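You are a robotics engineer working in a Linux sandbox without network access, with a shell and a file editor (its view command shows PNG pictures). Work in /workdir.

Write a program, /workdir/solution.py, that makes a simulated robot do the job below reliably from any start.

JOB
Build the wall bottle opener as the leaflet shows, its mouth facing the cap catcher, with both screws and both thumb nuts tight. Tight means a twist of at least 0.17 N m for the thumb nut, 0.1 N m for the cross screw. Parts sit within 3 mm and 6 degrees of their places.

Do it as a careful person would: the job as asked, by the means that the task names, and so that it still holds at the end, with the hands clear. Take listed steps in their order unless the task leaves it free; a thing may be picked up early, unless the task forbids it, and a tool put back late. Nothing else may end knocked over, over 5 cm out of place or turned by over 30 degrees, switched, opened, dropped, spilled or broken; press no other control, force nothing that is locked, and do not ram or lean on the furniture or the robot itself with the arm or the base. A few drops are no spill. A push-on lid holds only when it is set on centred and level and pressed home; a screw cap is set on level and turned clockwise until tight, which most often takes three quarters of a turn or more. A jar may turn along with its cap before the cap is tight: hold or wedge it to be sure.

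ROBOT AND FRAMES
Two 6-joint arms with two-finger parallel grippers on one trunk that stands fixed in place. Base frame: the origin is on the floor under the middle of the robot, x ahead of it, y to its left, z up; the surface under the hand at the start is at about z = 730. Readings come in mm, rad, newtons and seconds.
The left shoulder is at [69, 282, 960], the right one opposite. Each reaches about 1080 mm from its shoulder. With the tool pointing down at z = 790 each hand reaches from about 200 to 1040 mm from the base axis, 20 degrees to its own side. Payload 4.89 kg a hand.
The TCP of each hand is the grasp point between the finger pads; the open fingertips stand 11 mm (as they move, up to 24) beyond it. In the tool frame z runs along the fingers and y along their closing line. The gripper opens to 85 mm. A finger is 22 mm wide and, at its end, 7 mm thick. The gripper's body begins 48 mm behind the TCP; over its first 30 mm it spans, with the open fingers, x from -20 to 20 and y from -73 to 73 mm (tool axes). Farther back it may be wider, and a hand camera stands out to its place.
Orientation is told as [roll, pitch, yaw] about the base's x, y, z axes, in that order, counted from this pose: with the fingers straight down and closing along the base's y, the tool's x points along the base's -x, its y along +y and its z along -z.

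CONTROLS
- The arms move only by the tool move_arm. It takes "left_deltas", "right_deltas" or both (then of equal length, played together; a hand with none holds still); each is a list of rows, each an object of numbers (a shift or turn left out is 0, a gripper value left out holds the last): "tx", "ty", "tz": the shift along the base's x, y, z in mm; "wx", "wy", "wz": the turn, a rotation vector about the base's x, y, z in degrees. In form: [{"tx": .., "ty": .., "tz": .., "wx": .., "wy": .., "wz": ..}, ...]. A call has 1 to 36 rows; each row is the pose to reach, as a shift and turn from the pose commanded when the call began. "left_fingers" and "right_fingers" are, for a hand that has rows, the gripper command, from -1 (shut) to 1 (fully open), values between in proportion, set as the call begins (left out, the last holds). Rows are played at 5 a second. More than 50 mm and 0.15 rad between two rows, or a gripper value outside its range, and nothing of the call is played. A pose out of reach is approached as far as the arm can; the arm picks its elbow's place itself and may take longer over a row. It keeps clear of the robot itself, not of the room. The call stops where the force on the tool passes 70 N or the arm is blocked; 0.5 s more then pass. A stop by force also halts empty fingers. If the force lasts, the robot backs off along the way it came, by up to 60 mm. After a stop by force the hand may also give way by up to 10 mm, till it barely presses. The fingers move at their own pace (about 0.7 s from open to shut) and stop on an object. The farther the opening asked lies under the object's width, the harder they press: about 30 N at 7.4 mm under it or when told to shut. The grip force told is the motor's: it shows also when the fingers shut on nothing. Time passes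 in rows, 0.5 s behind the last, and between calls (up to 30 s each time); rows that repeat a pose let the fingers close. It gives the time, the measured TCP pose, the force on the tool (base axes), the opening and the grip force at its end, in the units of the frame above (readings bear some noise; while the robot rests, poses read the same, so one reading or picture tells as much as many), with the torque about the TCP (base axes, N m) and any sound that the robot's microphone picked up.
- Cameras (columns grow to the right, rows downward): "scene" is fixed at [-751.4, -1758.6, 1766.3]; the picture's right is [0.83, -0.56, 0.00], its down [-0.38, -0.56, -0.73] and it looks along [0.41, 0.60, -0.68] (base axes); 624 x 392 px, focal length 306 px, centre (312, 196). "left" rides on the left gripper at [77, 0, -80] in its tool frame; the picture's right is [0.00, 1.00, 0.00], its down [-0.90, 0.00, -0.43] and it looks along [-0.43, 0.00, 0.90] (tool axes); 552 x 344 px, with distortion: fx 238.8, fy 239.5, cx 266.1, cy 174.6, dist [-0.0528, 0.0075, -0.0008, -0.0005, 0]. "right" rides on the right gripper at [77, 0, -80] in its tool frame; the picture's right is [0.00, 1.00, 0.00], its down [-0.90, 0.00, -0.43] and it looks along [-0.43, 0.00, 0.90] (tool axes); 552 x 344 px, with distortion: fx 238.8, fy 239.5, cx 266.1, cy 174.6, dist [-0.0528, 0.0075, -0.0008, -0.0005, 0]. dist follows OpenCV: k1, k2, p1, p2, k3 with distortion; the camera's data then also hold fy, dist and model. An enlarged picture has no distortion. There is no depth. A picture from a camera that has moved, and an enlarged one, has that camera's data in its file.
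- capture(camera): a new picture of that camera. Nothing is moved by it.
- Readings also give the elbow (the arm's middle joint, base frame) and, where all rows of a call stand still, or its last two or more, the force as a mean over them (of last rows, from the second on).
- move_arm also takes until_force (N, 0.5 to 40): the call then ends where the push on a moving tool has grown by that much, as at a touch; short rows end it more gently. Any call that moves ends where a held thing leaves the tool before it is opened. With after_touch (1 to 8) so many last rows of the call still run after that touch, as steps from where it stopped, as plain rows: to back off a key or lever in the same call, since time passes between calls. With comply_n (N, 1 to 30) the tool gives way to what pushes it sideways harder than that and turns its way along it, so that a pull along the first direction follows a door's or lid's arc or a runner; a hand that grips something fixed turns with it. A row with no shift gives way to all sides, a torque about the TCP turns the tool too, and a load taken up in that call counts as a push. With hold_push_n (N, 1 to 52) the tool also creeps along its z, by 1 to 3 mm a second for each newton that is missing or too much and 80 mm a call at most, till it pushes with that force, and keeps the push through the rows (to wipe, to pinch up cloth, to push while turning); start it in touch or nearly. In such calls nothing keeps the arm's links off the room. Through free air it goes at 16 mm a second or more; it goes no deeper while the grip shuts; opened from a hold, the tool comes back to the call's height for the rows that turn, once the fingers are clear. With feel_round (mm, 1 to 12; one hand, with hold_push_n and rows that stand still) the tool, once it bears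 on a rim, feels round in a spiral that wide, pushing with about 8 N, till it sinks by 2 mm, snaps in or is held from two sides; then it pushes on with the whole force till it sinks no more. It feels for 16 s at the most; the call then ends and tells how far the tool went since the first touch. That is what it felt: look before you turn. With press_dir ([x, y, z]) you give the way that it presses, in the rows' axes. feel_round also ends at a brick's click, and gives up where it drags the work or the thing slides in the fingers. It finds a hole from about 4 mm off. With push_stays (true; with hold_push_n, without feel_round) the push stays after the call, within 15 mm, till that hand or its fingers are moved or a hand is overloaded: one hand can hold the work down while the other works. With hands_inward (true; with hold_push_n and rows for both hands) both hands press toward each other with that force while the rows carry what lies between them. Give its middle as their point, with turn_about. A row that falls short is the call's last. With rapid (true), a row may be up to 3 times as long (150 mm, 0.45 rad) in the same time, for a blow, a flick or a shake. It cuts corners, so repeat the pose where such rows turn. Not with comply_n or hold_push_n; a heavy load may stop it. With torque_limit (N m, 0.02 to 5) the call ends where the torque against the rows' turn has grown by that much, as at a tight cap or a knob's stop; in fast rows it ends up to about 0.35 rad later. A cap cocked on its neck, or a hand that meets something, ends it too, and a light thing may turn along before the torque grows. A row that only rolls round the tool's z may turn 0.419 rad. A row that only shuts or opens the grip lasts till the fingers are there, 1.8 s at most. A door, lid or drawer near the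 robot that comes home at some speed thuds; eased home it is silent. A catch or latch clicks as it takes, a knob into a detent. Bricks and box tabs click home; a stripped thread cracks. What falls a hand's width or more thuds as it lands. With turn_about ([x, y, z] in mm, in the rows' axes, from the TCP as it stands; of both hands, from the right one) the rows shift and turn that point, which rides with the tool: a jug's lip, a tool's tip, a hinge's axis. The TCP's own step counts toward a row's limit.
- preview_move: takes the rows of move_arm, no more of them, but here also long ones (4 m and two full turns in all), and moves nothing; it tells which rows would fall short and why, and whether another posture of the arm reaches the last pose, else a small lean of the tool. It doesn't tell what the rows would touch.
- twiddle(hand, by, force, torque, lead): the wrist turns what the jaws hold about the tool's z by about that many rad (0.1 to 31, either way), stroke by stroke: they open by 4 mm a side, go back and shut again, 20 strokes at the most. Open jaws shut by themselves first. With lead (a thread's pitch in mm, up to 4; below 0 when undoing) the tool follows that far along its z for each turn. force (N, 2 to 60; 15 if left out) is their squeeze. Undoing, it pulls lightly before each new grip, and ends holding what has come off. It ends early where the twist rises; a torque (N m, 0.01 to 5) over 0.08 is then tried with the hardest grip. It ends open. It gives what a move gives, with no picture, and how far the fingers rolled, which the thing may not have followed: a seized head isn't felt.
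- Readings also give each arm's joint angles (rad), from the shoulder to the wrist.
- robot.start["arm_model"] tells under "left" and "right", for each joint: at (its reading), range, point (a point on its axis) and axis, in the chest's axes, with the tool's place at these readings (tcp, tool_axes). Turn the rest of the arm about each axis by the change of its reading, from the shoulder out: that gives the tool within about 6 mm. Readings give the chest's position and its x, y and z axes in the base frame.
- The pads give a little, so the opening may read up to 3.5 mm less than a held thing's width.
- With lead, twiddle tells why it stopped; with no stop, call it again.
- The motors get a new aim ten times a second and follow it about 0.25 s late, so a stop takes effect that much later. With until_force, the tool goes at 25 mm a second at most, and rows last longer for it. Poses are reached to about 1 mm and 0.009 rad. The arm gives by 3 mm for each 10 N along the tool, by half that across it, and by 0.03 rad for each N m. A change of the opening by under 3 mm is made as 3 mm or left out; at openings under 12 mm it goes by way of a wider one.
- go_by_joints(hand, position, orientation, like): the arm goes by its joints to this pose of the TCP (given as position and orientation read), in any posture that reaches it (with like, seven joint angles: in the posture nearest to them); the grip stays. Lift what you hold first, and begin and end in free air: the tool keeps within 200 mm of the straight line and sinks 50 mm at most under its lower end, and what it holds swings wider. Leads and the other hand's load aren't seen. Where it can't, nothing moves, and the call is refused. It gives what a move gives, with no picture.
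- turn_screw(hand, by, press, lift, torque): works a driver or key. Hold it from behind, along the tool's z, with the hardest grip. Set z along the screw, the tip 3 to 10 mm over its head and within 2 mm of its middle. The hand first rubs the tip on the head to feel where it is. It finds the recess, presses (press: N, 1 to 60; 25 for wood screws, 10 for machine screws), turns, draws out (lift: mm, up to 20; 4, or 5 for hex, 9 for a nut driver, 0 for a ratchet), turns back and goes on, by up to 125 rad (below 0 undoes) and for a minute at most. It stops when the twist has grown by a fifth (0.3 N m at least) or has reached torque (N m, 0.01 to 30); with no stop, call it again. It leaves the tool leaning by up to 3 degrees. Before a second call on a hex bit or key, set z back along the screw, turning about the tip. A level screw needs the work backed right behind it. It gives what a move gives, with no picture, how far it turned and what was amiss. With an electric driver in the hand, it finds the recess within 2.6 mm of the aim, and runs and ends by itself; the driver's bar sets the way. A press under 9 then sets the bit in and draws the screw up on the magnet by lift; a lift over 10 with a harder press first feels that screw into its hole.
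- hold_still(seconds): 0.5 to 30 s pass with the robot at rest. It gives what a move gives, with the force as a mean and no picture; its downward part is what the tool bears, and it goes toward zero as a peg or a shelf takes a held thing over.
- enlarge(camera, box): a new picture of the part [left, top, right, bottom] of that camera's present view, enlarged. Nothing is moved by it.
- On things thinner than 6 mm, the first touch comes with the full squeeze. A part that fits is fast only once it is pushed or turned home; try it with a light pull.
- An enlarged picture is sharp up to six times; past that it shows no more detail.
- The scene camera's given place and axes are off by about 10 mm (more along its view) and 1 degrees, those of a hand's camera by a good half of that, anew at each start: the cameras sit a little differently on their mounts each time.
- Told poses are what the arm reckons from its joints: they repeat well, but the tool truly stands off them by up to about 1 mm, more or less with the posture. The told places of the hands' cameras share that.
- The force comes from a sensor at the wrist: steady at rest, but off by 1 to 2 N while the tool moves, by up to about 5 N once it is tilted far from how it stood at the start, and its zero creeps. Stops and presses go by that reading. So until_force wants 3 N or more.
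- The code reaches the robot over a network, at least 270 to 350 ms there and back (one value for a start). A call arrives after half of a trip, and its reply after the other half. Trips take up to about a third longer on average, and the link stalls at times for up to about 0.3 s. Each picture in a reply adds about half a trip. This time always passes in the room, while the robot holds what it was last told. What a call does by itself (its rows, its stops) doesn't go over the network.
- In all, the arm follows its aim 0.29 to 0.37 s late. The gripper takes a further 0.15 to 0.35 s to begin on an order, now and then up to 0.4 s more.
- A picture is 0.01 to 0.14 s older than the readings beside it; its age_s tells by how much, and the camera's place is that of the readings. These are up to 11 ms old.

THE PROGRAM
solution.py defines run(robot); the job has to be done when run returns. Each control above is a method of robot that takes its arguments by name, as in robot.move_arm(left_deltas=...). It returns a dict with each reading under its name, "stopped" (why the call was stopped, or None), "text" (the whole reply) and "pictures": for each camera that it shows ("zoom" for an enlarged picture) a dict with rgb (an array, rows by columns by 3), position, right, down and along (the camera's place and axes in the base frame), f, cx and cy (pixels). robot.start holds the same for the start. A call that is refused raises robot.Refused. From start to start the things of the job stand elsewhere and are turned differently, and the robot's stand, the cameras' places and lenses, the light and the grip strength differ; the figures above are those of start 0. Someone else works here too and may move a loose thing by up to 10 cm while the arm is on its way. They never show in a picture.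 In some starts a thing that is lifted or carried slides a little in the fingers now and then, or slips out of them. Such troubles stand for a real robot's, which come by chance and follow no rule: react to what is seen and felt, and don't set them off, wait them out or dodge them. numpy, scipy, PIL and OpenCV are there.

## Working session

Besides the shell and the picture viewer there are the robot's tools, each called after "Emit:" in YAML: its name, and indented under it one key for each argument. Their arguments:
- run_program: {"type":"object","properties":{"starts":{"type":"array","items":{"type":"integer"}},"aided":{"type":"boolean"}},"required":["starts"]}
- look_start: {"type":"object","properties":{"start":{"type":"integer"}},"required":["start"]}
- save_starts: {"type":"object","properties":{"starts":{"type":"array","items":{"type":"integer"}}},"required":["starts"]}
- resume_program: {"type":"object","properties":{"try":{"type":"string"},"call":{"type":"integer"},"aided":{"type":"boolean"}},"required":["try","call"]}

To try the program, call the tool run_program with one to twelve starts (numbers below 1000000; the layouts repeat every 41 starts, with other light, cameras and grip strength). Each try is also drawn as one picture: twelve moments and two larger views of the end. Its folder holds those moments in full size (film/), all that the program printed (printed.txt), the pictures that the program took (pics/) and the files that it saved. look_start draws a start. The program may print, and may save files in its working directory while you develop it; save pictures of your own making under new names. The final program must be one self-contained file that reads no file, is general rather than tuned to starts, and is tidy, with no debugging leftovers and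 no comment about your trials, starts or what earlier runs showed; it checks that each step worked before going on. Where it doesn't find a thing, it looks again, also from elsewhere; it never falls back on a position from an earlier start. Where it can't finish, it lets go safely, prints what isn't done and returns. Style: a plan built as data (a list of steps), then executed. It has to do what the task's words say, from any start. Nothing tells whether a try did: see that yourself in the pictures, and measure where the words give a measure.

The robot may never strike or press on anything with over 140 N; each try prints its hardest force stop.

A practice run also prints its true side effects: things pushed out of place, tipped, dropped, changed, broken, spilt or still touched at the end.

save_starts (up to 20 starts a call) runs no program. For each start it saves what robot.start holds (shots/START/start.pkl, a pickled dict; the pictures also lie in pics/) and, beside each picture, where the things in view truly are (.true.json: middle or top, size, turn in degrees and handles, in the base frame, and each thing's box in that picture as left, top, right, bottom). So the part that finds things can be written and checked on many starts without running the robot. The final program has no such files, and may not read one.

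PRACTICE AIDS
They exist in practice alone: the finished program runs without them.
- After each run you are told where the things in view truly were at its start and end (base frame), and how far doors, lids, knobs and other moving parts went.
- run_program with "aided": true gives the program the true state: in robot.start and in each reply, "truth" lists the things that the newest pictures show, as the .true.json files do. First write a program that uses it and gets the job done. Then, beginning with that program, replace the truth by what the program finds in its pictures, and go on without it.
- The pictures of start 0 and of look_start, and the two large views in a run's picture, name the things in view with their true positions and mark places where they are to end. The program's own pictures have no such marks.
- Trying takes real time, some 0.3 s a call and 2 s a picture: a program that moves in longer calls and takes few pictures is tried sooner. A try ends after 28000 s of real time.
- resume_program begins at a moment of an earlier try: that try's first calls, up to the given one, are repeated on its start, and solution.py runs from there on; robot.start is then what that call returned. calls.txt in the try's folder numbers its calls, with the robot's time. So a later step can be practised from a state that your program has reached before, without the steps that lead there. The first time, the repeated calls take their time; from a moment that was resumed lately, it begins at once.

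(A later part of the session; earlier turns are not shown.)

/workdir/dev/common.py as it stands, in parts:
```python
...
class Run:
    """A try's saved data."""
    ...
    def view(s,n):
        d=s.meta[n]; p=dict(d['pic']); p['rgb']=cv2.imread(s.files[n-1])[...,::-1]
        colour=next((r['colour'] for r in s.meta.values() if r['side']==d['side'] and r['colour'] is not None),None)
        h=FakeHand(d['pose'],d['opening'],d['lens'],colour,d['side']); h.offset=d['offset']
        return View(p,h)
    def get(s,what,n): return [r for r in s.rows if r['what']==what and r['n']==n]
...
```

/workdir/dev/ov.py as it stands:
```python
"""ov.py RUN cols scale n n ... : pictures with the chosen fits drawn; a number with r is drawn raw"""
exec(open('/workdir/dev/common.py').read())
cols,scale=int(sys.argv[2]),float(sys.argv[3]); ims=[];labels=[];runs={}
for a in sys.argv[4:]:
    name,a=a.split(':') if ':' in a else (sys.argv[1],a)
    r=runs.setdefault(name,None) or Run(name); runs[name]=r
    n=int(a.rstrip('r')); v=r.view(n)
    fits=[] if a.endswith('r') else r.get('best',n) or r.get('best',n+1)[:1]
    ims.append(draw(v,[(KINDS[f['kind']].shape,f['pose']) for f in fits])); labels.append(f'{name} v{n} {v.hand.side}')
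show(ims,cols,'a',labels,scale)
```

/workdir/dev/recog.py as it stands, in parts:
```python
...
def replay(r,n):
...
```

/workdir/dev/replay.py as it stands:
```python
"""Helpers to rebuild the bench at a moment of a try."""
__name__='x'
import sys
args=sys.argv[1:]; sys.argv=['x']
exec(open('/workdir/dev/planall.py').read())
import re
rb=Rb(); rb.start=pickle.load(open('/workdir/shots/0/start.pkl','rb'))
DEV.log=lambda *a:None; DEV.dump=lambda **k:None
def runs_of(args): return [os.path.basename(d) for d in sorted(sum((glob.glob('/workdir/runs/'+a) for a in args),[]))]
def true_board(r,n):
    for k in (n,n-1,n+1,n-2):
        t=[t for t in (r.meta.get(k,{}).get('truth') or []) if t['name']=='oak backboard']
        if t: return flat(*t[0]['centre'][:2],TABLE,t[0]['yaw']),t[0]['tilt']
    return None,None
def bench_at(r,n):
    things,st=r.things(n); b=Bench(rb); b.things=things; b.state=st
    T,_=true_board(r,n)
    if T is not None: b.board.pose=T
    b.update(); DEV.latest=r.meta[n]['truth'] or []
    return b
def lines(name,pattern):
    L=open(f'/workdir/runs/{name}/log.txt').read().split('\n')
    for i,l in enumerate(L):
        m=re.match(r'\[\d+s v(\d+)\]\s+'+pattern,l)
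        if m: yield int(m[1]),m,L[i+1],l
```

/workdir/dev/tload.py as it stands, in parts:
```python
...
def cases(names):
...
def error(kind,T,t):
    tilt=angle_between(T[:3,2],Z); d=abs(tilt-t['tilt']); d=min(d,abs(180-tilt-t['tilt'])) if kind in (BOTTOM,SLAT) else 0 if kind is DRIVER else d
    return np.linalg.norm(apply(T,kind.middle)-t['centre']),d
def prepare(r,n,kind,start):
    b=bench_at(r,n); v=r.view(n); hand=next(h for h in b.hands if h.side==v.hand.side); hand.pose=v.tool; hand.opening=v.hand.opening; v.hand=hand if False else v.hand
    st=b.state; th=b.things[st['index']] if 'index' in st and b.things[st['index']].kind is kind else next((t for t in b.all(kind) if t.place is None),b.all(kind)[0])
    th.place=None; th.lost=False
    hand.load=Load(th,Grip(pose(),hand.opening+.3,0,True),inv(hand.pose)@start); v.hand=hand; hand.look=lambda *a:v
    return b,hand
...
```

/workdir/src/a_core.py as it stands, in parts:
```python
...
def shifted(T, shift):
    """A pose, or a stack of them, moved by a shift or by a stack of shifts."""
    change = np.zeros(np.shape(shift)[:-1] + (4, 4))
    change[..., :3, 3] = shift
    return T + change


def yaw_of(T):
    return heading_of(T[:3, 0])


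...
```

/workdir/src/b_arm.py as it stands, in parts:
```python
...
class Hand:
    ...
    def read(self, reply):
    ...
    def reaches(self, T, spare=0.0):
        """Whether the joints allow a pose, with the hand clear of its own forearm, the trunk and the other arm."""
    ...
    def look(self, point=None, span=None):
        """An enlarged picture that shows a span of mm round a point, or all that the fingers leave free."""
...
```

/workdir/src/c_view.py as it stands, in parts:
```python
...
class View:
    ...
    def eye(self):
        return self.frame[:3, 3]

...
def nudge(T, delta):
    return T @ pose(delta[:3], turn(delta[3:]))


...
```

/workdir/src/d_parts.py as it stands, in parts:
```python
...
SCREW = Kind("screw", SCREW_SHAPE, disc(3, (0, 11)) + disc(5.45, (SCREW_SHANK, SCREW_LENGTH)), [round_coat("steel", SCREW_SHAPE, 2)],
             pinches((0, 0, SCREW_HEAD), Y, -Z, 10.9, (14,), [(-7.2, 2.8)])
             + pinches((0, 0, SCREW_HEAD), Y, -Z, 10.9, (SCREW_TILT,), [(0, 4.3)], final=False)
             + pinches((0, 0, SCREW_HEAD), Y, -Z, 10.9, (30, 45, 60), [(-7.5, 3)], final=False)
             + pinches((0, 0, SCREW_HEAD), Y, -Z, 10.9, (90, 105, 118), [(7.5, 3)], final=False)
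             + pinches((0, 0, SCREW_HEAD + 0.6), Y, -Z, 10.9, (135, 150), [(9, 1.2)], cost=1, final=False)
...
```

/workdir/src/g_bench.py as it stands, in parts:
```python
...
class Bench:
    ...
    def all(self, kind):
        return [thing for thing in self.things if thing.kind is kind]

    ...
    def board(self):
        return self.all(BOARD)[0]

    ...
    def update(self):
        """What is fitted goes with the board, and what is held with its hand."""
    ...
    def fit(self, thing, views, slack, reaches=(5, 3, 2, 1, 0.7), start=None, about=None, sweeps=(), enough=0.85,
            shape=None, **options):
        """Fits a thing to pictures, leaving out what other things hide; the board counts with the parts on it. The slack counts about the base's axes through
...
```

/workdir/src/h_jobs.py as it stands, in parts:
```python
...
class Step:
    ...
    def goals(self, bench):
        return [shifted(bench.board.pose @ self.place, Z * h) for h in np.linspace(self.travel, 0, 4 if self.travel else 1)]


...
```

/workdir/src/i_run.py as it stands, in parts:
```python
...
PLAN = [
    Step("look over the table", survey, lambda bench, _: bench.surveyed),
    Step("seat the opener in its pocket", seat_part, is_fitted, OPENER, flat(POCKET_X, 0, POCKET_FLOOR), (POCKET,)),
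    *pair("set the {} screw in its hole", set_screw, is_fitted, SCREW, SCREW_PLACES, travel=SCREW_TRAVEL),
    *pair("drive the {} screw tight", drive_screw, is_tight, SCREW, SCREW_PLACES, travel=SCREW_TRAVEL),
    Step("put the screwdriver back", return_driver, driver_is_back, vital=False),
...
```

```bash
cd /workdir && grep -E "v(8[0-9]|9[0-9])\]" runs/027_start108/log.txt | cut -c1-230 | tail -24; echo; grep -E "v(12[0-9]|13[0-2])\]" runs/027_start122/log.txt | cut -c1-260 | tail -26;  grep SHORT runs/027_start122/log.txt | cut -c1-400
```

```text
[623s v80]   board backboard support 0.84 549 moved [ 0.25 -0.15 -0.12] err [0.3 0.  0.1] yaw -1 tilt 0/0
[623s v83]   tip support 0.71 0.92 held [  0.05   0.9  181.87] rough [ -0.     0.88 181.67] was [ -0.29   0.62 181.75]
[656s v83] turn_screw tip [ 0.13 -0.27 16.25] held [  0.05   0.9  181.87] 'the twist has grown' | turned: 1.937
[657s v83] STEP drive the second screw tight cpu 52
[664s v84]   board backboard support 0.9 580 moved [-0.15  0.65 -0.08] err [ 0.2 -0.3  0. ] yaw 0 tilt 0/0
[668s v87]   tip support 0.61 0.77 held [  0.25   0.3  182.29] rough [  0.25   0.27 182.11] was [  0.05   0.9  181.87]
[737s v87] turn_screw tip [ 0.69  1.81 24.41] held [  0.25   0.3  182.29] None | turned: 13.84
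[743s v88]   board backboard support 0.91 583 moved [ 0.15 -0.16 -0.13] err [ 0.3 -0.5 -0.1] yaw 0 tilt 0/0
[743s v91]   tip support 0.67 0.82 held [  0.97   1.12 181.78] rough [  0.97   1.06 181.66] was [  0.25   0.3  182.29]
[811s v91] turn_screw tip [ 0.35  0.28 21.95] held [  0.97   1.12 181.78] None | turned: 15.254
[817s v92]   board backboard support 0.91 575 moved [-0.01  0.14 -0.  ] err [ 0.3 -0.3 -0.1] yaw 0 tilt 0/0
[817s v95]   tip support 0.65 0.86 held [  1.07   1.41 183.98] rough [  1.1    1.29 183.14] was [  0.97   1.12 181.78]
[853s v95] turn_screw tip [ 0.41 -0.2  13.95] held [  1.07   1.41 183.98] 'the twist has grown' | turned: 4.555
[858s v96]   board backboard support 0.11 600 moved [ 6.49 -4.64  0.12] err [ 63.8  84.  -21. ] yaw -81 tilt 0/9
[871s v98] recognised backboard left support 0.5 fill 0.38 at [489. -25. 771.] err [-87.6 -51.5   0. ] yaw 180 tilt 0/0 scores [-0.45  0.89  0.58  0.7   0.84  0.89]
[881s v99]   board backboard support 0.25 493 moved [-0.7  -0.34 -0.1 ] err [-88.3 -51.8  -0.1] yaw 179 tilt 0/0

[1062s v120]   load side panel support 0.77 106 slid [-0.12  0.06  0.05] [ 0.01 -0.15  0.03] err [-0.7  0.1  0.1] yaw -0 tilt 1/0
[1062s v120] press_in side panel 6.0 0 highest 0.4 at [-1.26 -0.73  0.05] force [-3.1 -1.   5.5]
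[1082s v122]   board backboard support 0.82 1022 moved [-0.82 -0.93  0.34] err [-0.2  0.6  0.4] yaw -0 tilt 0/0
[1082s v122] confirm side panel support 0.78 399 off [ 0.12 -0.43 -0.31] [0.04 0.15 0.15] err [-1.  -0.   0.1] yaw -0 tilt 0/0
[1082s v122] STEP stand the second side panel in its groove cpu 80
[1093s v124] recognised side panel right support 0.81 fill 0.74 at [ 775. -222.  766.] err [-1.4  0.6  0. ] yaw -0 tilt 0/0 scores [1.39 1.39 1.39 1.31 1.31 0.75 1.39 1.39]
[1093s v124] leg side panel right grip 0 last lean 0
[1097s v125]   last look side panel support 0.79 198 moved [ 0.32 -0.01 -0.02] err [-1.   0.6 -0. ] yaw 0 tilt 0/0
[1105s v125] grasp side panel right opening 10.1 of 10 force [ 0.52 -0.15  1.33]
[1107s v125] weight side panel [0.12 1.35 1.5 ]
[1108s v126]   load side panel support 0.78 122 slid [-0.17 -0.09 -0.06] [ 0.16 -0.32  0.06] err [-0.8  0.5  0.3] yaw 0 tilt 0/0
[1115s v127]   board backboard support 0.87 456 moved [-0.89  0.28 -0.22] err [-0.   0.9  0.1] yaw -0 tilt 0/0
[1115s v128]   load side panel support 0.58 122 slid [ 1.02 -0.32 -0.22] [-1.32 -5.83  0.29] err [ 0.  -0.3 18.9] yaw -1 tilt 6/1
[1120s v128] SHORT right goal [857.09 -81.59 806.54] [ 0.03 -0.11 -0.99] at [857.6  -82.3  811.89] force [-0.1 -4.  20.3] wrist [ 850.37  -56.09 1047.1 ] joints [ 0.28  1.11  0.    0.72  1.82  1.68 -1.37] every row is in reach
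[1120s v128] SETBACK Setback('the right hand fell short by 5 mm (None)') follow:218 < move:222 < sight:1910 < aim_at:1926 < press_in:1989 < seat_part:2075
[1120s v128] STEP stand the second side panel in its groove cpu 84
[1127s v128] SHORT right goal [501.48 162.61 800.4 ] [-0.06 -0.09 -0.99] at [501.8  162.8  795.19] force [0.6 0.8 2.5] wrist [ 516.27  184.44 1040.96] joints [ 0.74  0.82  0.    1.29  2.    1.59 -0.05] every row is in reach
[1127s v128] SETBACK Setback('the right hand fell short by 5 mm (None)') follow:218 < cross:1333 < travel:1300 < lay:1669 < free_hands:2281
[1127s v128] STEP stand the second side panel in its groove cpu 85
[1152s v130] recognised side panel left support 0.89 fill 0.78 at [502. 161. 758.] err [-0.5  0.7  0. ] yaw 0 tilt 0/0 scores [0.37 1.46 1.39 0.86 1.46 1.46]
[1152s v130] leg side panel right grip 0 last lean 0
[1163s v131]   last look side panel support 0.82 198 moved [ 0.29  0.16 -0.02] err [-0.2  0.9 -0. ] yaw 0 tilt 0/0
[1173s v131] grasp side panel right opening 10.1 of 10 force [ 1.52 -0.03  0.77]
[1175s v131] weight side panel [-0.69 -0.19  0.27]
[1176s v132]   load side panel support 0.79 119 slid [-0.03  0.1   0.07] [ 0.06 -0.18 -0.06] err [-0.5  1.  -0.5] yaw 0 tilt 0/0
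[1120s v128] SHORT right goal [857.09 -81.59 806.54] [ 0.03 -0.11 -0.99] at [857.6  -82.3  811.89] force [-0.1 -4.  20.3] wrist [ 850.37  -56.09 1047.1 ] joints [ 0.28  1.11  0.    0.72  1.82  1.68 -1.37] every row is in reach
[1127s v128] SHORT right goal [501.48 162.61 800.4 ] [-0.06 -0.09 -0.99] at [501.8  162.8  795.19] force [0.6 0.8 2.5] wrist [ 516.27  184.44 1040.96] joints [ 0.74  0.82  0.    1.29  2.    1.59 -0.05] every row is in reach
```

```bash
cd /workdir && sed -n 63,100p runs/027_start99/log.txt | cut -c1-200; sed -n 150,185p runs/027_start99/log.txt | cut -c1-200
```

```text
[324s v51] STEP set the second screw in its hole cpu 36
[342s v53] recognised backboard right support 0.93 fill 0.54 at [816. -39. 770.] err [-0.4  0.1 -0.6] yaw -0 tilt 0/0 scores [1.42 0.91 1.12 1.   1.42]
[342s v53] shove backboard left 0.16 [900.58   9.85 756.72] [-20.67  10.08  -0.  ]
[379s v55] recognised backboard right support 0.92 fill 0.53 at [804. -37. 771.] err [0.4 0.8 0. ] yaw -0 tilt 0/0 scores [0.98 1.41 0.86 1.41 1.01 1.41]
[385s v57] recognised backboard right support 0.92 fill 0.53 at [804. -37. 771.] err [0.3 0.7 0. ] yaw -0 tilt 0/0 scores [1.4  1.4  0.93 0.99 1.4 ]
[385s v57] shove backboard left 0.0 [889.4   37.24 755.8 ] [-20.88   9.64  -0.  ]
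[421s v59] recognised backboard right support 0.91 fill 0.56 at [795. -36. 771.] err [-0.5  0.6  0. ] yaw -1 tilt 0/0 scores [0.99 0.96 1.4  1.02 1.4 ]
[431s v61] recognised screw right support 0.78 fill 0.72 at [ 893. -227.  734.] err [0.  0.1 0.4] yaw -0 tilt 74/74 scores [1.35 1.34 1.24 0.97 0.86 1.27 1.26 1.01 0.69 1.35]
[431s v61] leg screw right grip 2 stop at [580.  27. 732.] lean 0
[436s v62]   last look screw support 0.74 206 moved [-0.19  0.13  0.01] err [-0.2  0.2  0.4] yaw -1 tilt 75/74
[445s v62] grasp screw right opening 10.8 of 10.9 force [ 0.52  0.75 -0.07]
[447s v62] weight screw [ 0.74 -0.33  0.92]
[449s v63]   load screw support 0.64 134 slid [-0.43  0.24 -0.15] [-0.01  0.02  0.01] err [ 0.4  0.2 -0.5] yaw 10 tilt 75/74
[476s v65] recognised screw left support 0.79 fill 0.73 at [581.  19. 734.] err [-0.3  0.1  0.1] yaw 45 tilt 75/74 scores [ 1.36  1.35  0.89  0.79  0.89  1.28  0.85 -0.11  0.82  1.36]
[476s v65] leg screw left grip 1 last lean 61
[481s v66]   last look screw support 0.79 204 moved [ 0.18  0.07 -0.  ] err [-0.1  0.2  0.1] yaw 44 tilt 75/74
[491s v66] grasp screw left opening 10.4 of 10.9 force [0.14 0.05 2.32]
[493s v66] weight screw [-0.22 -0.17  0.08]
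[495s v67]   load screw support 0.73 145 slid [0.25 0.05 0.05] [-0.    0.42 -0.01] err [ 0.5 -0.4  0.3] yaw 43 tilt 75/74
[495s v67] SETBACK Setback('the screw sits badly in the fingers') pick:2033 < set_screw:2087
[495s v67] STEP set the second screw in its hole cpu 51
[513s v69] recognised screw left support 0.85 fill 0.73 at [580.  19. 734.] err [ 0.1 -0.5 -0. ] yaw 44 tilt 74/74 scores [1.42 1.42 0.87 0.83 0.84 1.37 0.01 0.79 0.88 1.42]
[513s v69] leg screw left grip 1 last lean 60
[518s v70]   last look screw support 0.73 204 moved [-0.21 -0.18 -0.  ] err [-0.1 -0.7 -0. ] yaw 44 tilt 74/74
[526s v70] grasp screw left opening 10.4 of 10.9 force [0.57 0.12 2.66]
[528s v70] weight screw [-0.08  0.35  0.3 ]
[530s v71]   load screw support 0.75 147 slid [ 0.31 -0.19  0.1 ] [0.07 0.34 0.01] err [-0.3 -0.5  0.4] yaw 45 tilt 75/74
[530s v71] SETBACK Setback('the screw sits badly in the fingers') pick:2033 < set_screw:2087
[530s v71] STEP set the second screw in its hole cpu 54
[548s v73] recognised screw left support 0.75 fill 0.75 at [579.  20. 734.] err [ 0.4 -0.   0.4] yaw 45 tilt 74/74 scores [1.31 1.32 0.88 0.85 0.87 1.23 1.1  0.86 0.85 1.32]
[548s v73] leg screw left grip 1 last lean 60
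[553s v74]   last look screw support 0.72 204 moved [ 0.2  -0.11 -0.  ] err [ 0.6 -0.2  0.4] yaw 45 tilt 74/74
[563s v74] grasp screw left opening 10.4 of 10.9 force [-0.04  0.3   2.72]
[565s v74] weight screw [ 0.15 -0.22  1.13]
[567s v75]   load screw support 0.67 147 slid [-0.04 -0.12 -0.04] [-0.02  0.17  0.02] err [ 0.  -0.3  0.7] yaw 44 tilt 75/74
[567s v75] SETBACK Setback('the screw sits badly in the fingers') pick:2033 < set_screw:2087
[567s v75] STEP set the second screw in its hole cpu 56
[585s v77] recognised screw left support 0.83 fill 0.73 at [580.  20. 734.] err [0.2 0.2 0.3] yaw 45 tilt 75/74 scores [1.38 1.38 0.87 0.81 0.8  1.29 1.06 0.8  0.85 1.37]
[817s v102]   last look screw support 0.83 241 moved [0.64 0.32 0.01] err [1.1 0.9 0.4] yaw 44 tilt 74/74
[825s v102] grasp screw right opening 10.8 of 10.9 force [0.38 1.3  0.01]
[827s v102] weight screw [-0.22 -0.3  -0.02]
[829s v103]   load screw support 0.73 177 slid [0.29 0.   0.05] [-0.01  0.19  0.04] err [0.9 0.5 0.1] yaw 33 tilt 75/75
[849s v105] recognised screw right support 0.7 fill 0.65 at [ 559. -100.  734.] err [0.3 0.3 0.1] yaw 43 tilt 75/74 scores [ 1.25  1.24  0.96  0.79  0.77  1.04 -0.08  0.92  0.81  1.25]
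[849s v105] leg screw left grip 1 last lean 61
[861s v106]   last look screw support 0.65 205 moved [ 0.36 -0.13  0.  ] err [0.7 0.2 0.1] yaw 44 tilt 75/74
[869s v106] grasp screw left opening 10.8 of 10.9 force [-0.66 -0.37  1.53]
[871s v106] weight screw [-0.45 -0.23  0.33]
[872s v107]   load screw support 0.69 148 slid [ 0.22 -0.17  0.05] [0.04 0.21 0.01] err [ 1.   0.9 -0.6] yaw 54 tilt 75/75
[872s v107] SETBACK Setback('the screw sits badly in the fingers') pick:2033 < set_screw:2087
[872s v107] STEP set the second screw in its hole cpu 81
[895s v109] recognised screw left support 0.85 fill 0.75 at [580.  19. 734.] err [ 0.2  0.4 -0.2] yaw 45 tilt 74/74 scores [1.42 1.41 1.41 0.74 0.84 1.35 1.34 1.11 0.82 1.42]
[895s v109] leg screw left grip 1 last lean 60
[900s v110]   last look screw support 0.74 204 moved [0.15 0.14 0.01] err [ 0.4  0.5 -0.2] yaw 44 tilt 74/74
[908s v110] grasp screw left opening 10.4 of 10.9 force [ 0.8  -0.14  2.92]
[910s v110] weight screw [-0.16  0.31  0.26]
[912s v111]   load screw support 0.76 145 slid [-0.11  0.07 -0.03] [ 0.    0.33 -0.01] err [ 0.7  0.5 -0.1] yaw 44 tilt 75/74
[916s v112]   board backboard support 0.9 726 moved [ 0.3  -0.37 -0.49] err [-0.2  0.3 -0.5] yaw -0 tilt 0/0
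[916s v113]   load screw support 0.74 145 slid [ 0.07 -0.08 -0.  ] [-0.    0.47  0.01] err [0.3 0.7 0.2] yaw 25 tilt 0/1
[920s v114]   board backboard support 0.94 484 moved [0.68 0.25 0.47] err [ 0.5  0.5 -0. ] yaw -0 tilt 0/0
[920s v115]   load screw support 0.68 147 slid [ 0.01  0.03 -0.07] [-0.03 -0.32  0.  ] err [ 0.7  0.8 -0. ] yaw -107 tilt 0/2
[924s v115] lower screw at [ 0.25 -0.09  0.19] force [-0.8  0.1  1.4]
[935s v117]   board backboard support 0.72 501 moved [-0.13  0.08  0.34] err [0.3 0.6 0.3] yaw -0 tilt 0/0
[935s v117] confirm screw support 0.61 288 off [0.55 0.04 5.92] [ 2.35 -7.7   0.  ] err [0.6 0.9 0.1] yaw 13 tilt 8/0
[935s v117] STEP drive the first screw tight cpu 85
[942s v119] recognised screwdriver left support 0.63 fill 0.65 at [743. 296. 744.] err [-1.  -1.2 -1.2] yaw 0 tilt 87/0 scores [1.15 1.15 1.08 0.06 0.26 1.16]
[942s v119] leg screwdriver left grip 0 stop at [602. 100. 739.] lean 3
[946s v120]   last look screwdriver support 0.6 525 moved [ 0.58  0.18 -0.  ] err [-0.4 -1.1 -1.2] yaw -0 tilt 87/0
[954s v120] grasp screwdriver left opening 27.2 of 27 force [-0.1  -0.21  0.71]
[956s v120] weight screwdriver [-0.05 -0.01  1.2 ]
[958s v121]   load screwdriver support 0.58 475 slid [ 0.14 -0.04  0.09] [0.   0.05 0.36] err [-0.6 -0.3 -1.9] yaw 0 tilt 87/0
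[962s v121] CALL left {} stopped in row 6 (left hand): the held thing left the tool; the commanded pose is now the measured one [] at [656.38 230.34 864.78]
[964s v121] SETBACK Setback('the screwdriver slipped out of the fingers') lose:205 < play:198 < follow:212 < cross:1333 < travel:1300 < lay:1669 < fetch:1711 < take_driver:2102 < drive_screw:2174
[964s v121] STEP drive the first screw tight cpu 89
[974s v125] recognised screwdriver left support 0.55 fill 0.61 at [704. 279. 744.] err [ 0.4 -5.1  0.8] yaw -3 tilt 87/79 scores [1.08 1.07 1.08 1.04 1.04 0.18 1.07]
```

```bash
cd /workdir && cat dev/tload.py; cat > dev/t99.py <<'E'
exec(open('/workdir/dev/replay.py').read())
r=Run('027_start99')
print([ (x['what'],list(x)) for x in r.rows if x['n']==71][:4])
things,st=r.things(71); b=Bench(rb); b.things=things; b.update()
print(st.keys(), st.get('loads'))
step=PLAN[3]; goal=step.goals(b)[0]; print(goal[:3,3], yaw_of(b.board.pose))
screw=[t for t in b.all(SCREW) if t.place is None][0]
relief=b.relief(screw)
for hand in b.hands:
  for g in SCREW.grips[:2]:
    poses=goal@np.array(SCREW.twins)@g.tool
    sp=[max([s for s in range(-40,41,1) if hand.reaches(T,s) and hand.reaches(shifted(T,Z*70),s)]+[-99]) for T in poses]
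    room=relief.room(hand,poses,10.9,16.9)
    print(hand.side,[(i,s,round(float(x),1)) for i,(s,x) in enumerate(zip(sp,room)) if s>-10 and x>-3])
E
python3 dev/t99.py; grep -E "v(9[6-9]|10[0-9])\]" runs/027_start108/log.txt | cut -c1-200 | head -14; python3 dev/ov.py 027_start108 3 0.8 93 96 97 98 99 101
```

```text
exec(open('/workdir/dev/replay.py').read())
def clean(T): return pose(T[:3,3],Rotation.from_matrix(T[:3,:3]).as_matrix())
def cases(names):
    for name in names:
        r=Run(name)
        for n,m,nxt,l in lines(name,r'load (.*) support (\S+) (\d+)'):
            kind=KINDS[m[2]]; ts=[t for t in r.meta[n]['truth'] or [] if DEV.NAMES.get(t['name']) is kind]
            start=clean([x for x in r.get('fit',n) if x['kind']==kind.name][0]['start']); old=r.get('best',n)[0]['pose']
            if not ts or kind is DRIVER: continue
            t=min(ts,key=lambda t:np.linalg.norm(apply(start,kind.middle)-t['centre']))
            if np.linalg.norm(apply(start,kind.middle)-t['centre'])>35: continue
            yield name,r,n,kind,start,old,t,float(m[3])
def error(kind,T,t):
    tilt=angle_between(T[:3,2],Z); d=abs(tilt-t['tilt']); d=min(d,abs(180-tilt-t['tilt'])) if kind in (BOTTOM,SLAT) else 0 if kind is DRIVER else d
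    return np.linalg.norm(apply(T,kind.middle)-t['centre']),d
def prepare(r,n,kind,start):
    b=bench_at(r,n); v=r.view(n); hand=next(h for h in b.hands if h.side==v.hand.side); hand.pose=v.tool; hand.opening=v.hand.opening; v.hand=hand if False else v.hand
    st=b.state; th=b.things[st['index']] if 'index' in st and b.things[st['index']].kind is kind else next((t for t in b.all(kind) if t.place is None),b.all(kind)[0])
    th.place=None; th.lost=False
    hand.load=Load(th,Grip(pose(),hand.opening+.3,0,True),inv(hand.pose)@start); v.hand=hand; hand.look=lambda *a:v
    return b,hand
if args and args[0]=='run':
    out={}
    for name,r,n,kind,start,old,t,sup in cases(runs_of(args[1:])):
        b,hand=prepare(r,n,kind,start); res={}; DEV.loaded=lambda hand,seen,before:res.update(s=seen); t0=time.time()
        try: b.check_load(hand); ok=''
        except Setback: ok='SB'
        eo,en=error(kind,old,t),error(kind,res['s'].pose,t); out.setdefault(kind.name,[]).append((sup,res['s'].support,*eo,*en,time.time()-t0))
        bad=lambda e:e[0]>(5 if kind is DRIVER else 2.9) or e[1]>5
        if bad(en) or ok or (bad(eo) and 0): print(kind.name,name[:3],name[9:],n,'old',sup,np.round(eo,1),'new',round(res['s'].support,2),res['s'].count,np.round(en,1),ok,flush=True)
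    for k,v in out.items():
        v=np.array(v); print(k,len(v),'sup',np.percentile(v[:,1],[2,10,50]),'old bad',((v[:,2]>2.9)|(v[:,3]>5)).sum(),'new bad',((v[:,4]>2.9)|(v[:,5]>5)).sum(),'t',v[:,6].mean().round(2))
[('view', ['what', 'n', 'pic', 'lens', 'opening', 'side', 'pose', 'offset', 'colour', 'truth']), ('fit', ['what', 'n', 'kind', 'pose', 'start', 'support', 'count', 'views']), ('fit', ['what', 'n', 'kind', 'pose', 'start', 'support', 'count', 'views']), ('best', ['what', 'n', 'kind', 'pose'])]
dict_keys(['what', 'n', 'index', 'rough', 'things']) None
[820.61  40.82 746.5 ] -85.56885667275051
left [(6, -6, 1.6), (7, 5, 1.6)]
left [(6, -6, 1.6), (7, 5, 1.6)]
right []
right []
[858s v96]   board backboard support 0.11 600 moved [ 6.49 -4.64  0.12] err [ 63.8  84.  -21. ] yaw -81 tilt 0/9
[871s v98] recognised backboard left support 0.5 fill 0.38 at [489. -25. 771.] err [-87.6 -51.5   0. ] yaw 180 tilt 0/0 scores [-0.45  0.89  0.58  0.7   0.84  0.89]
[881s v99]   board backboard support 0.25 493 moved [-0.7  -0.34 -0.1 ] err [-88.3 -51.8  -0.1] yaw 179 tilt 0/0
[896s v101] recognised backboard left support 0.91 fill 0.42 at [576.  27. 771.] err [-1.1  0.5  0. ] yaw -0 tilt 0/0 scores [0.44 1.37 0.84 0.97 1.37]
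[908s v102]   board backboard support 0.88 484 moved [ 0.29 -0.07  0.01] err [-0.8  0.4  0. ] yaw -1 tilt 0/0
[912s v105]   tip support 0.69 0.86 held [  0.94   1.17 183.5 ] rough [  0.92   1.17 182.78] was [  1.07   1.41 183.98]
[932s v105] turn_screw tip [-0.19 -0.06 14.21] held [  0.94   1.17 183.5 ] 'the twist has grown' | turned: 0.035
[934s v105] STEP put the screwdriver back cpu 63
[947s v106]   side look screwdriver support 0.72 456 moved [-2.43  0.56  4.47] err [-1.5 -2.1  1.6] yaw 0 tilt 55/35
[954s v107]   hand-over screwdriver support 0.56 281 moved [ 2.2  -1.08  1.06] err [ 0.7 -3.2  2.7] yaw -0 tilt 55/35
[959s v107] grasp screwdriver left opening 28.1 of 27 force [0.35 1.27 2.27]
[983s v109] recognised screwdriver left support 0.46 fill 0.62 at [836. 464. 746.] err [-5.3 -0.2  1.5] yaw -0 tilt 87/0 scores [ 0.95  0.77  0.81  0.91 -0.12 -0.17 -0.11  0.23  0.95]
```

View /workdir/pics/a.png

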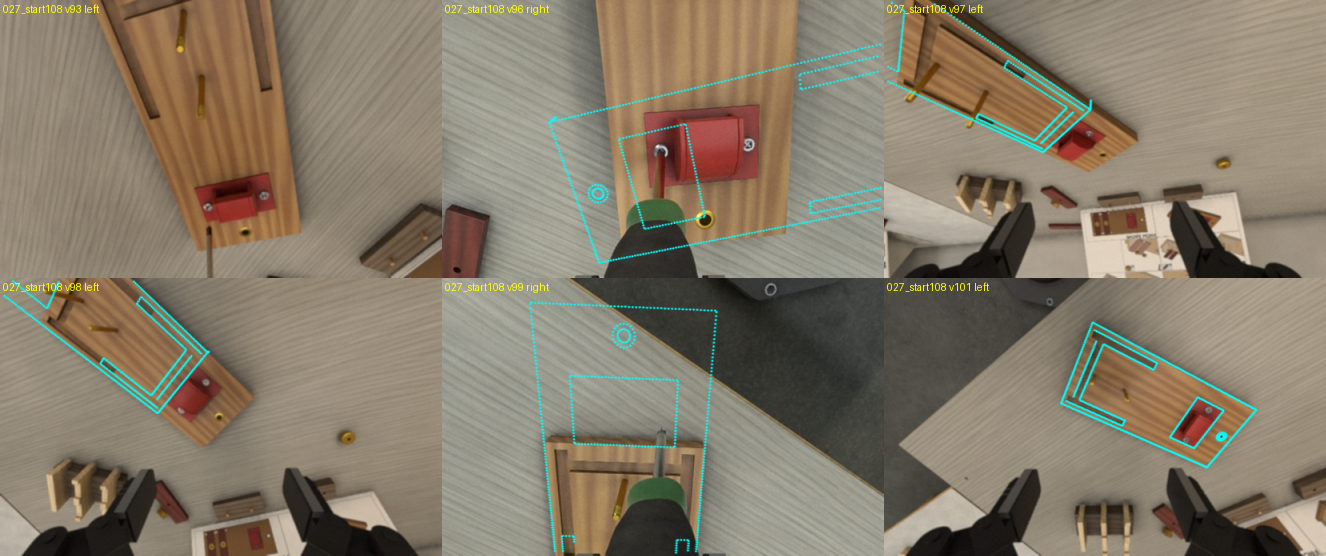

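```bash
cd /workdir && cat >> dev/t99.py <<'E'
for n in (67,71,75,107,111):
    v=r.view(n); held=inv(v.tool)@r.get('best',n)[0]['pose']; hand=b.hands[0]
    poses=goal@np.array(SCREW.twins)@inv(held)
    sp=[max([s for s in range(-40,41,1) if hand.reaches(T,s) and hand.reaches(shifted(T,Z*70),s)]+[-99]) for T in poses]
    room=relief.room(hand,poses,10.9,16.9)
    print(n,held[:3,3],held[:3,2],[(i,s,round(float(x),1)) for i,(s,x) in enumerate(zip(sp,room)) if s>-20 and x>-9])
print(inv(SCREW.grips[1].tool)[:3,3],inv(SCREW.grips[1].tool)[:3,2])
poses=goal@np.array(SCREW.twins)@SCREW.grips[1].tool
print([(i,round(float(x),1)) for i,x in enumerate(relief.room(hand,poses,10.9,16.9))])
E
python3 dev/t99.py | tail -7; grep -n "turn_screw" runs/027_start108/calls.txt | cut -c1-250; n=$(grep -n "turn_screw" runs/027_start108/calls.txt | sed -n 6p | cut -d: -f1); sed -n "$((n-1)),$((n+6))p" runs/027_start108/calls.txt | cut -c1-250; cat dev/devtools.py | sed -n 1,60p
```

```text
67 [-3.34  0.05 33.18] [-0.25  0.   -0.97] [(18, -8, 1.6), (19, 4, -5.1)]
71 [-3.22 -0.2  33.31] [-0.25  0.   -0.97] [(18, -7, 1.8), (19, 5, -5.0)]
75 [-3.92 -0.12 32.84] [-0.25 -0.   -0.97] [(17, -15, 1.1), (18, -8, 1.1), (19, 4, -5.6)]
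107 [-3.66 -0.17 33.27] [-0.25  0.   -0.97] [(18, -7, 1.7), (19, 5, -5.1)]
111 [-4.06  0.06 33.53] [-0.25  0.   -0.97] [(17, -16, 1.7), (18, -9, 1.7), (19, 3, 1.7)]
[-4.25 -0.   33.25] [-0.24 -0.   -0.97]
[(0, -27.4), (1, -27.4), (2, -24.2), (3, -23.2), (4, -22.1), (5, 1.6), (6, 1.6), (7, 1.6), (8, -22.1), (9, -23.2), (10, -24.2), (11, -24.2), (12, -25.3), (13, -26.4), (14, -27.4), (15, -27.4), (16, -27.4), (17, -27.4), (18, -27.4), (19, -27.4), (20, -27.4), (21, -27.4), (22, -27.4), (23, -27.4)]
225:225 546.4 s turn_screw
237:237 616.9 s turn_screw
248:248 655.7 s turn_screw
262:262 737.0 s turn_screw
273:273 810.8 s turn_screw
283:283 852.7 s turn_screw
311:311 931.9 s turn_screw
282 824.0 s move_arm
283 852.7 s turn_screw
284 854.3 s move_arm
285 857.9 s move_arm
286 858.2 s enlarge
287 865.4 s move_arm
288 868.0 s move_arm
289 868.3 s enlarge


class Dev:
    """Development only."""
    NAMES = {'oak backboard': BOARD, 'cast opener': OPENER, 'notched catcher side': SIDE, 'catcher bottom': BOTTOM, 'front slat': SLAT, 'cross screw': SCREW,
             'thumb nut': NUT, 'cross screwdriver': DRIVER, 'panel rack': RACK, 'screw block': SCREW_BLOCK, 'nut board': NUT_BOARD, 'wall opener leaflet': LEAFLET}

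    def __init__(self):
        import time
        np.set_printoptions(precision=2, suppress=True, linewidth=250)
        self.truth, self.latest, self.n, self.t, self.calls, self.lines = {}, [], 0, 0, 0, open('log.txt', 'w')
        self.data, self.clock = open('data.pkl', 'wb'), time.process_time

    def dump(self, **k):
        import pickle
        pickle.dump(k, self.data); self.data.flush()

    def log(self, *a):
        print(f'[{self.t:.0f}s v{self.n}]', *[round(float(v), 2) if isinstance(v, (float, np.floating)) else v for v in a], file=self.lines, flush=True)

    def call(self, hand, options, reply):
        self.t = reply['time']
        sound = [l for l in reply['text'].split('\n') if 'sound' in l or 'heard' in l or 'microphone' in l]
        if reply['stopped'] and ('until_force' not in options or 'left the tool' in reply['stopped']) or sound:
            self.log('CALL', hand.side, {k: v for k, v in options.items() if 'deltas' not in k}, reply['stopped'], sound, 'at', hand.pose[:3, 3])

    def short(self, hand, path):
        T = path[-1]
        middle, ahead, link = hand.wrist(T)
        rows = [dict(zip(("tx", "ty", "tz", "wx", "wy", "wz"), map(float, np.r_[T[:3, 3] - hand.aim[:3, 3], rotvec_of(T[:3, :3] @ hand.aim[:3, :3].T)])))]
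        self.log('SHORT', hand.side, 'goal', T[:3, 3], T[:3, 2], 'at', hand.pose[:3, 3], 'force', hand.force, 'wrist', middle, 'joints', np.array(hand.reply.get(hand.side + '_joint angles', [])),
                 hand.robot.preview_move(**{hand.side + '_deltas': rows})['text'][:200])

    def picture(self, hand, reply):
        self.note(reply)
        self.n += 1
        self.dump(what='view', n=self.n, pic={k: v for k, v in reply['pictures']['zoom'].items() if k != 'rgb'}, lens=hand.lens_error, opening=hand.opening,
                  side=hand.side, pose=hand.pose, offset=hand.offset, colour=hand.table_colour, truth=reply.get('truth'))

    def note(self, reply):
        self.latest = reply.get('truth') or []
        for t in self.latest:
            for k in [k for k in self.truth if k[0] == t['name'] and np.linalg.norm(np.subtract(k[1], t['centre'])) < 8]:
                del self.truth[k]
            self.truth[t['name'], tuple(t['centre'])] = t

    def error(self, kind, T, pool=None):
        ts = [t for t in (self.latest if pool is None else pool) if self.NAMES.get(t['name']) is kind]
        if not ts:
            return ''
        m = apply(T, kind.middle)
        t = min(ts, key=lambda t: np.linalg.norm(m - t['centre']))
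        yaw = heading_of(T[:3, 2]) + 180 if kind in (SCREW, DRIVER) else yaw_of(T)
        return f"err {np.round(m - t['centre'], 1)} yaw {wrap(yaw - t['yaw'], 360 if kind in (BOARD, OPENER, SCREW, DRIVER) else 180):.0f} tilt {angle_between(T[:3, 2], Z):.0f}/{t['tilt']}"

    def fit(self, thing, views, start, result):
        self.dump(what='fit', n=self.n, kind=thing.kind.name, pose=result.pose, start=start, support=result.support, count=result.count, views=len(views))

    def loaded(self, hand, seen, before):
        k = hand.load.thing.kind
```

```bash
cd /workdir && python3 dev/ov.py 027_start122 3 1 126 128 132; cat > dev/t122.py <<'E'
import sys; sys.argv=['x']
exec(open('/workdir/dev/tload.py').read())
for name,r,n,kind,start,old,t,sup in cases(['027_start122']):
    if n!=128: continue
    b,hand=prepare(r,n,kind,start)
    for dz in range(0,30,3):
        about=hand.pads
        s=b.fit(hand.load.thing,[hand.look()],(2, 0.5, 2, 0.7, 4, 0.7), (3, 2, 1.5, 1, 0.6, 0.5),nudge(about,np.eye(6)[2]*dz)@inv(about)@start,about=about)
        print(dz,round(s.support,2),s.count,error(kind,s.pose,t))
    print(kind.radius,t)
E
python3 dev/t122.py
```

```text
0 0.47 117 (np.float64(16.371837462408585), np.float64(1.0322323382430856))
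3 0.46 121 (np.float64(17.706710881286025), np.float64(3.6957608254562686))
6 0.54 128 (np.float64(13.782314186636542), np.float64(0.5842372024071321))
9 0.49 129 (np.float64(7.1392985967743465), np.float64(0.6986516553172846))
12 0.5 129 (np.float64(7.0235494437170765), np.float64(0.7191811984457643))
15 0.57 127 (np.float64(4.077047443411796), np.float64(1.0685115828886458))
18 0.68 125 (np.float64(1.7979363662530867), np.float64(0.8681278185981466))
21 0.72 125 (np.float64(2.2834743692102535), np.float64(0.7546766308842621))
24 0.67 128 (np.float64(6.451557031312045), np.float64(0.4265037492772148))
27 0.7 128 (np.float64(7.9803456878073735), np.float64(0.7008632720367529))
59.270566050949775 {'name': 'notched catcher side', 'centre': [859.0, -86.0, 831.0], 'size': [10.0, 104.0, 56.0], 'yaw': 4.0, 'tilt': 1, 'foot_top_z': [802.0, 860.0]}
```

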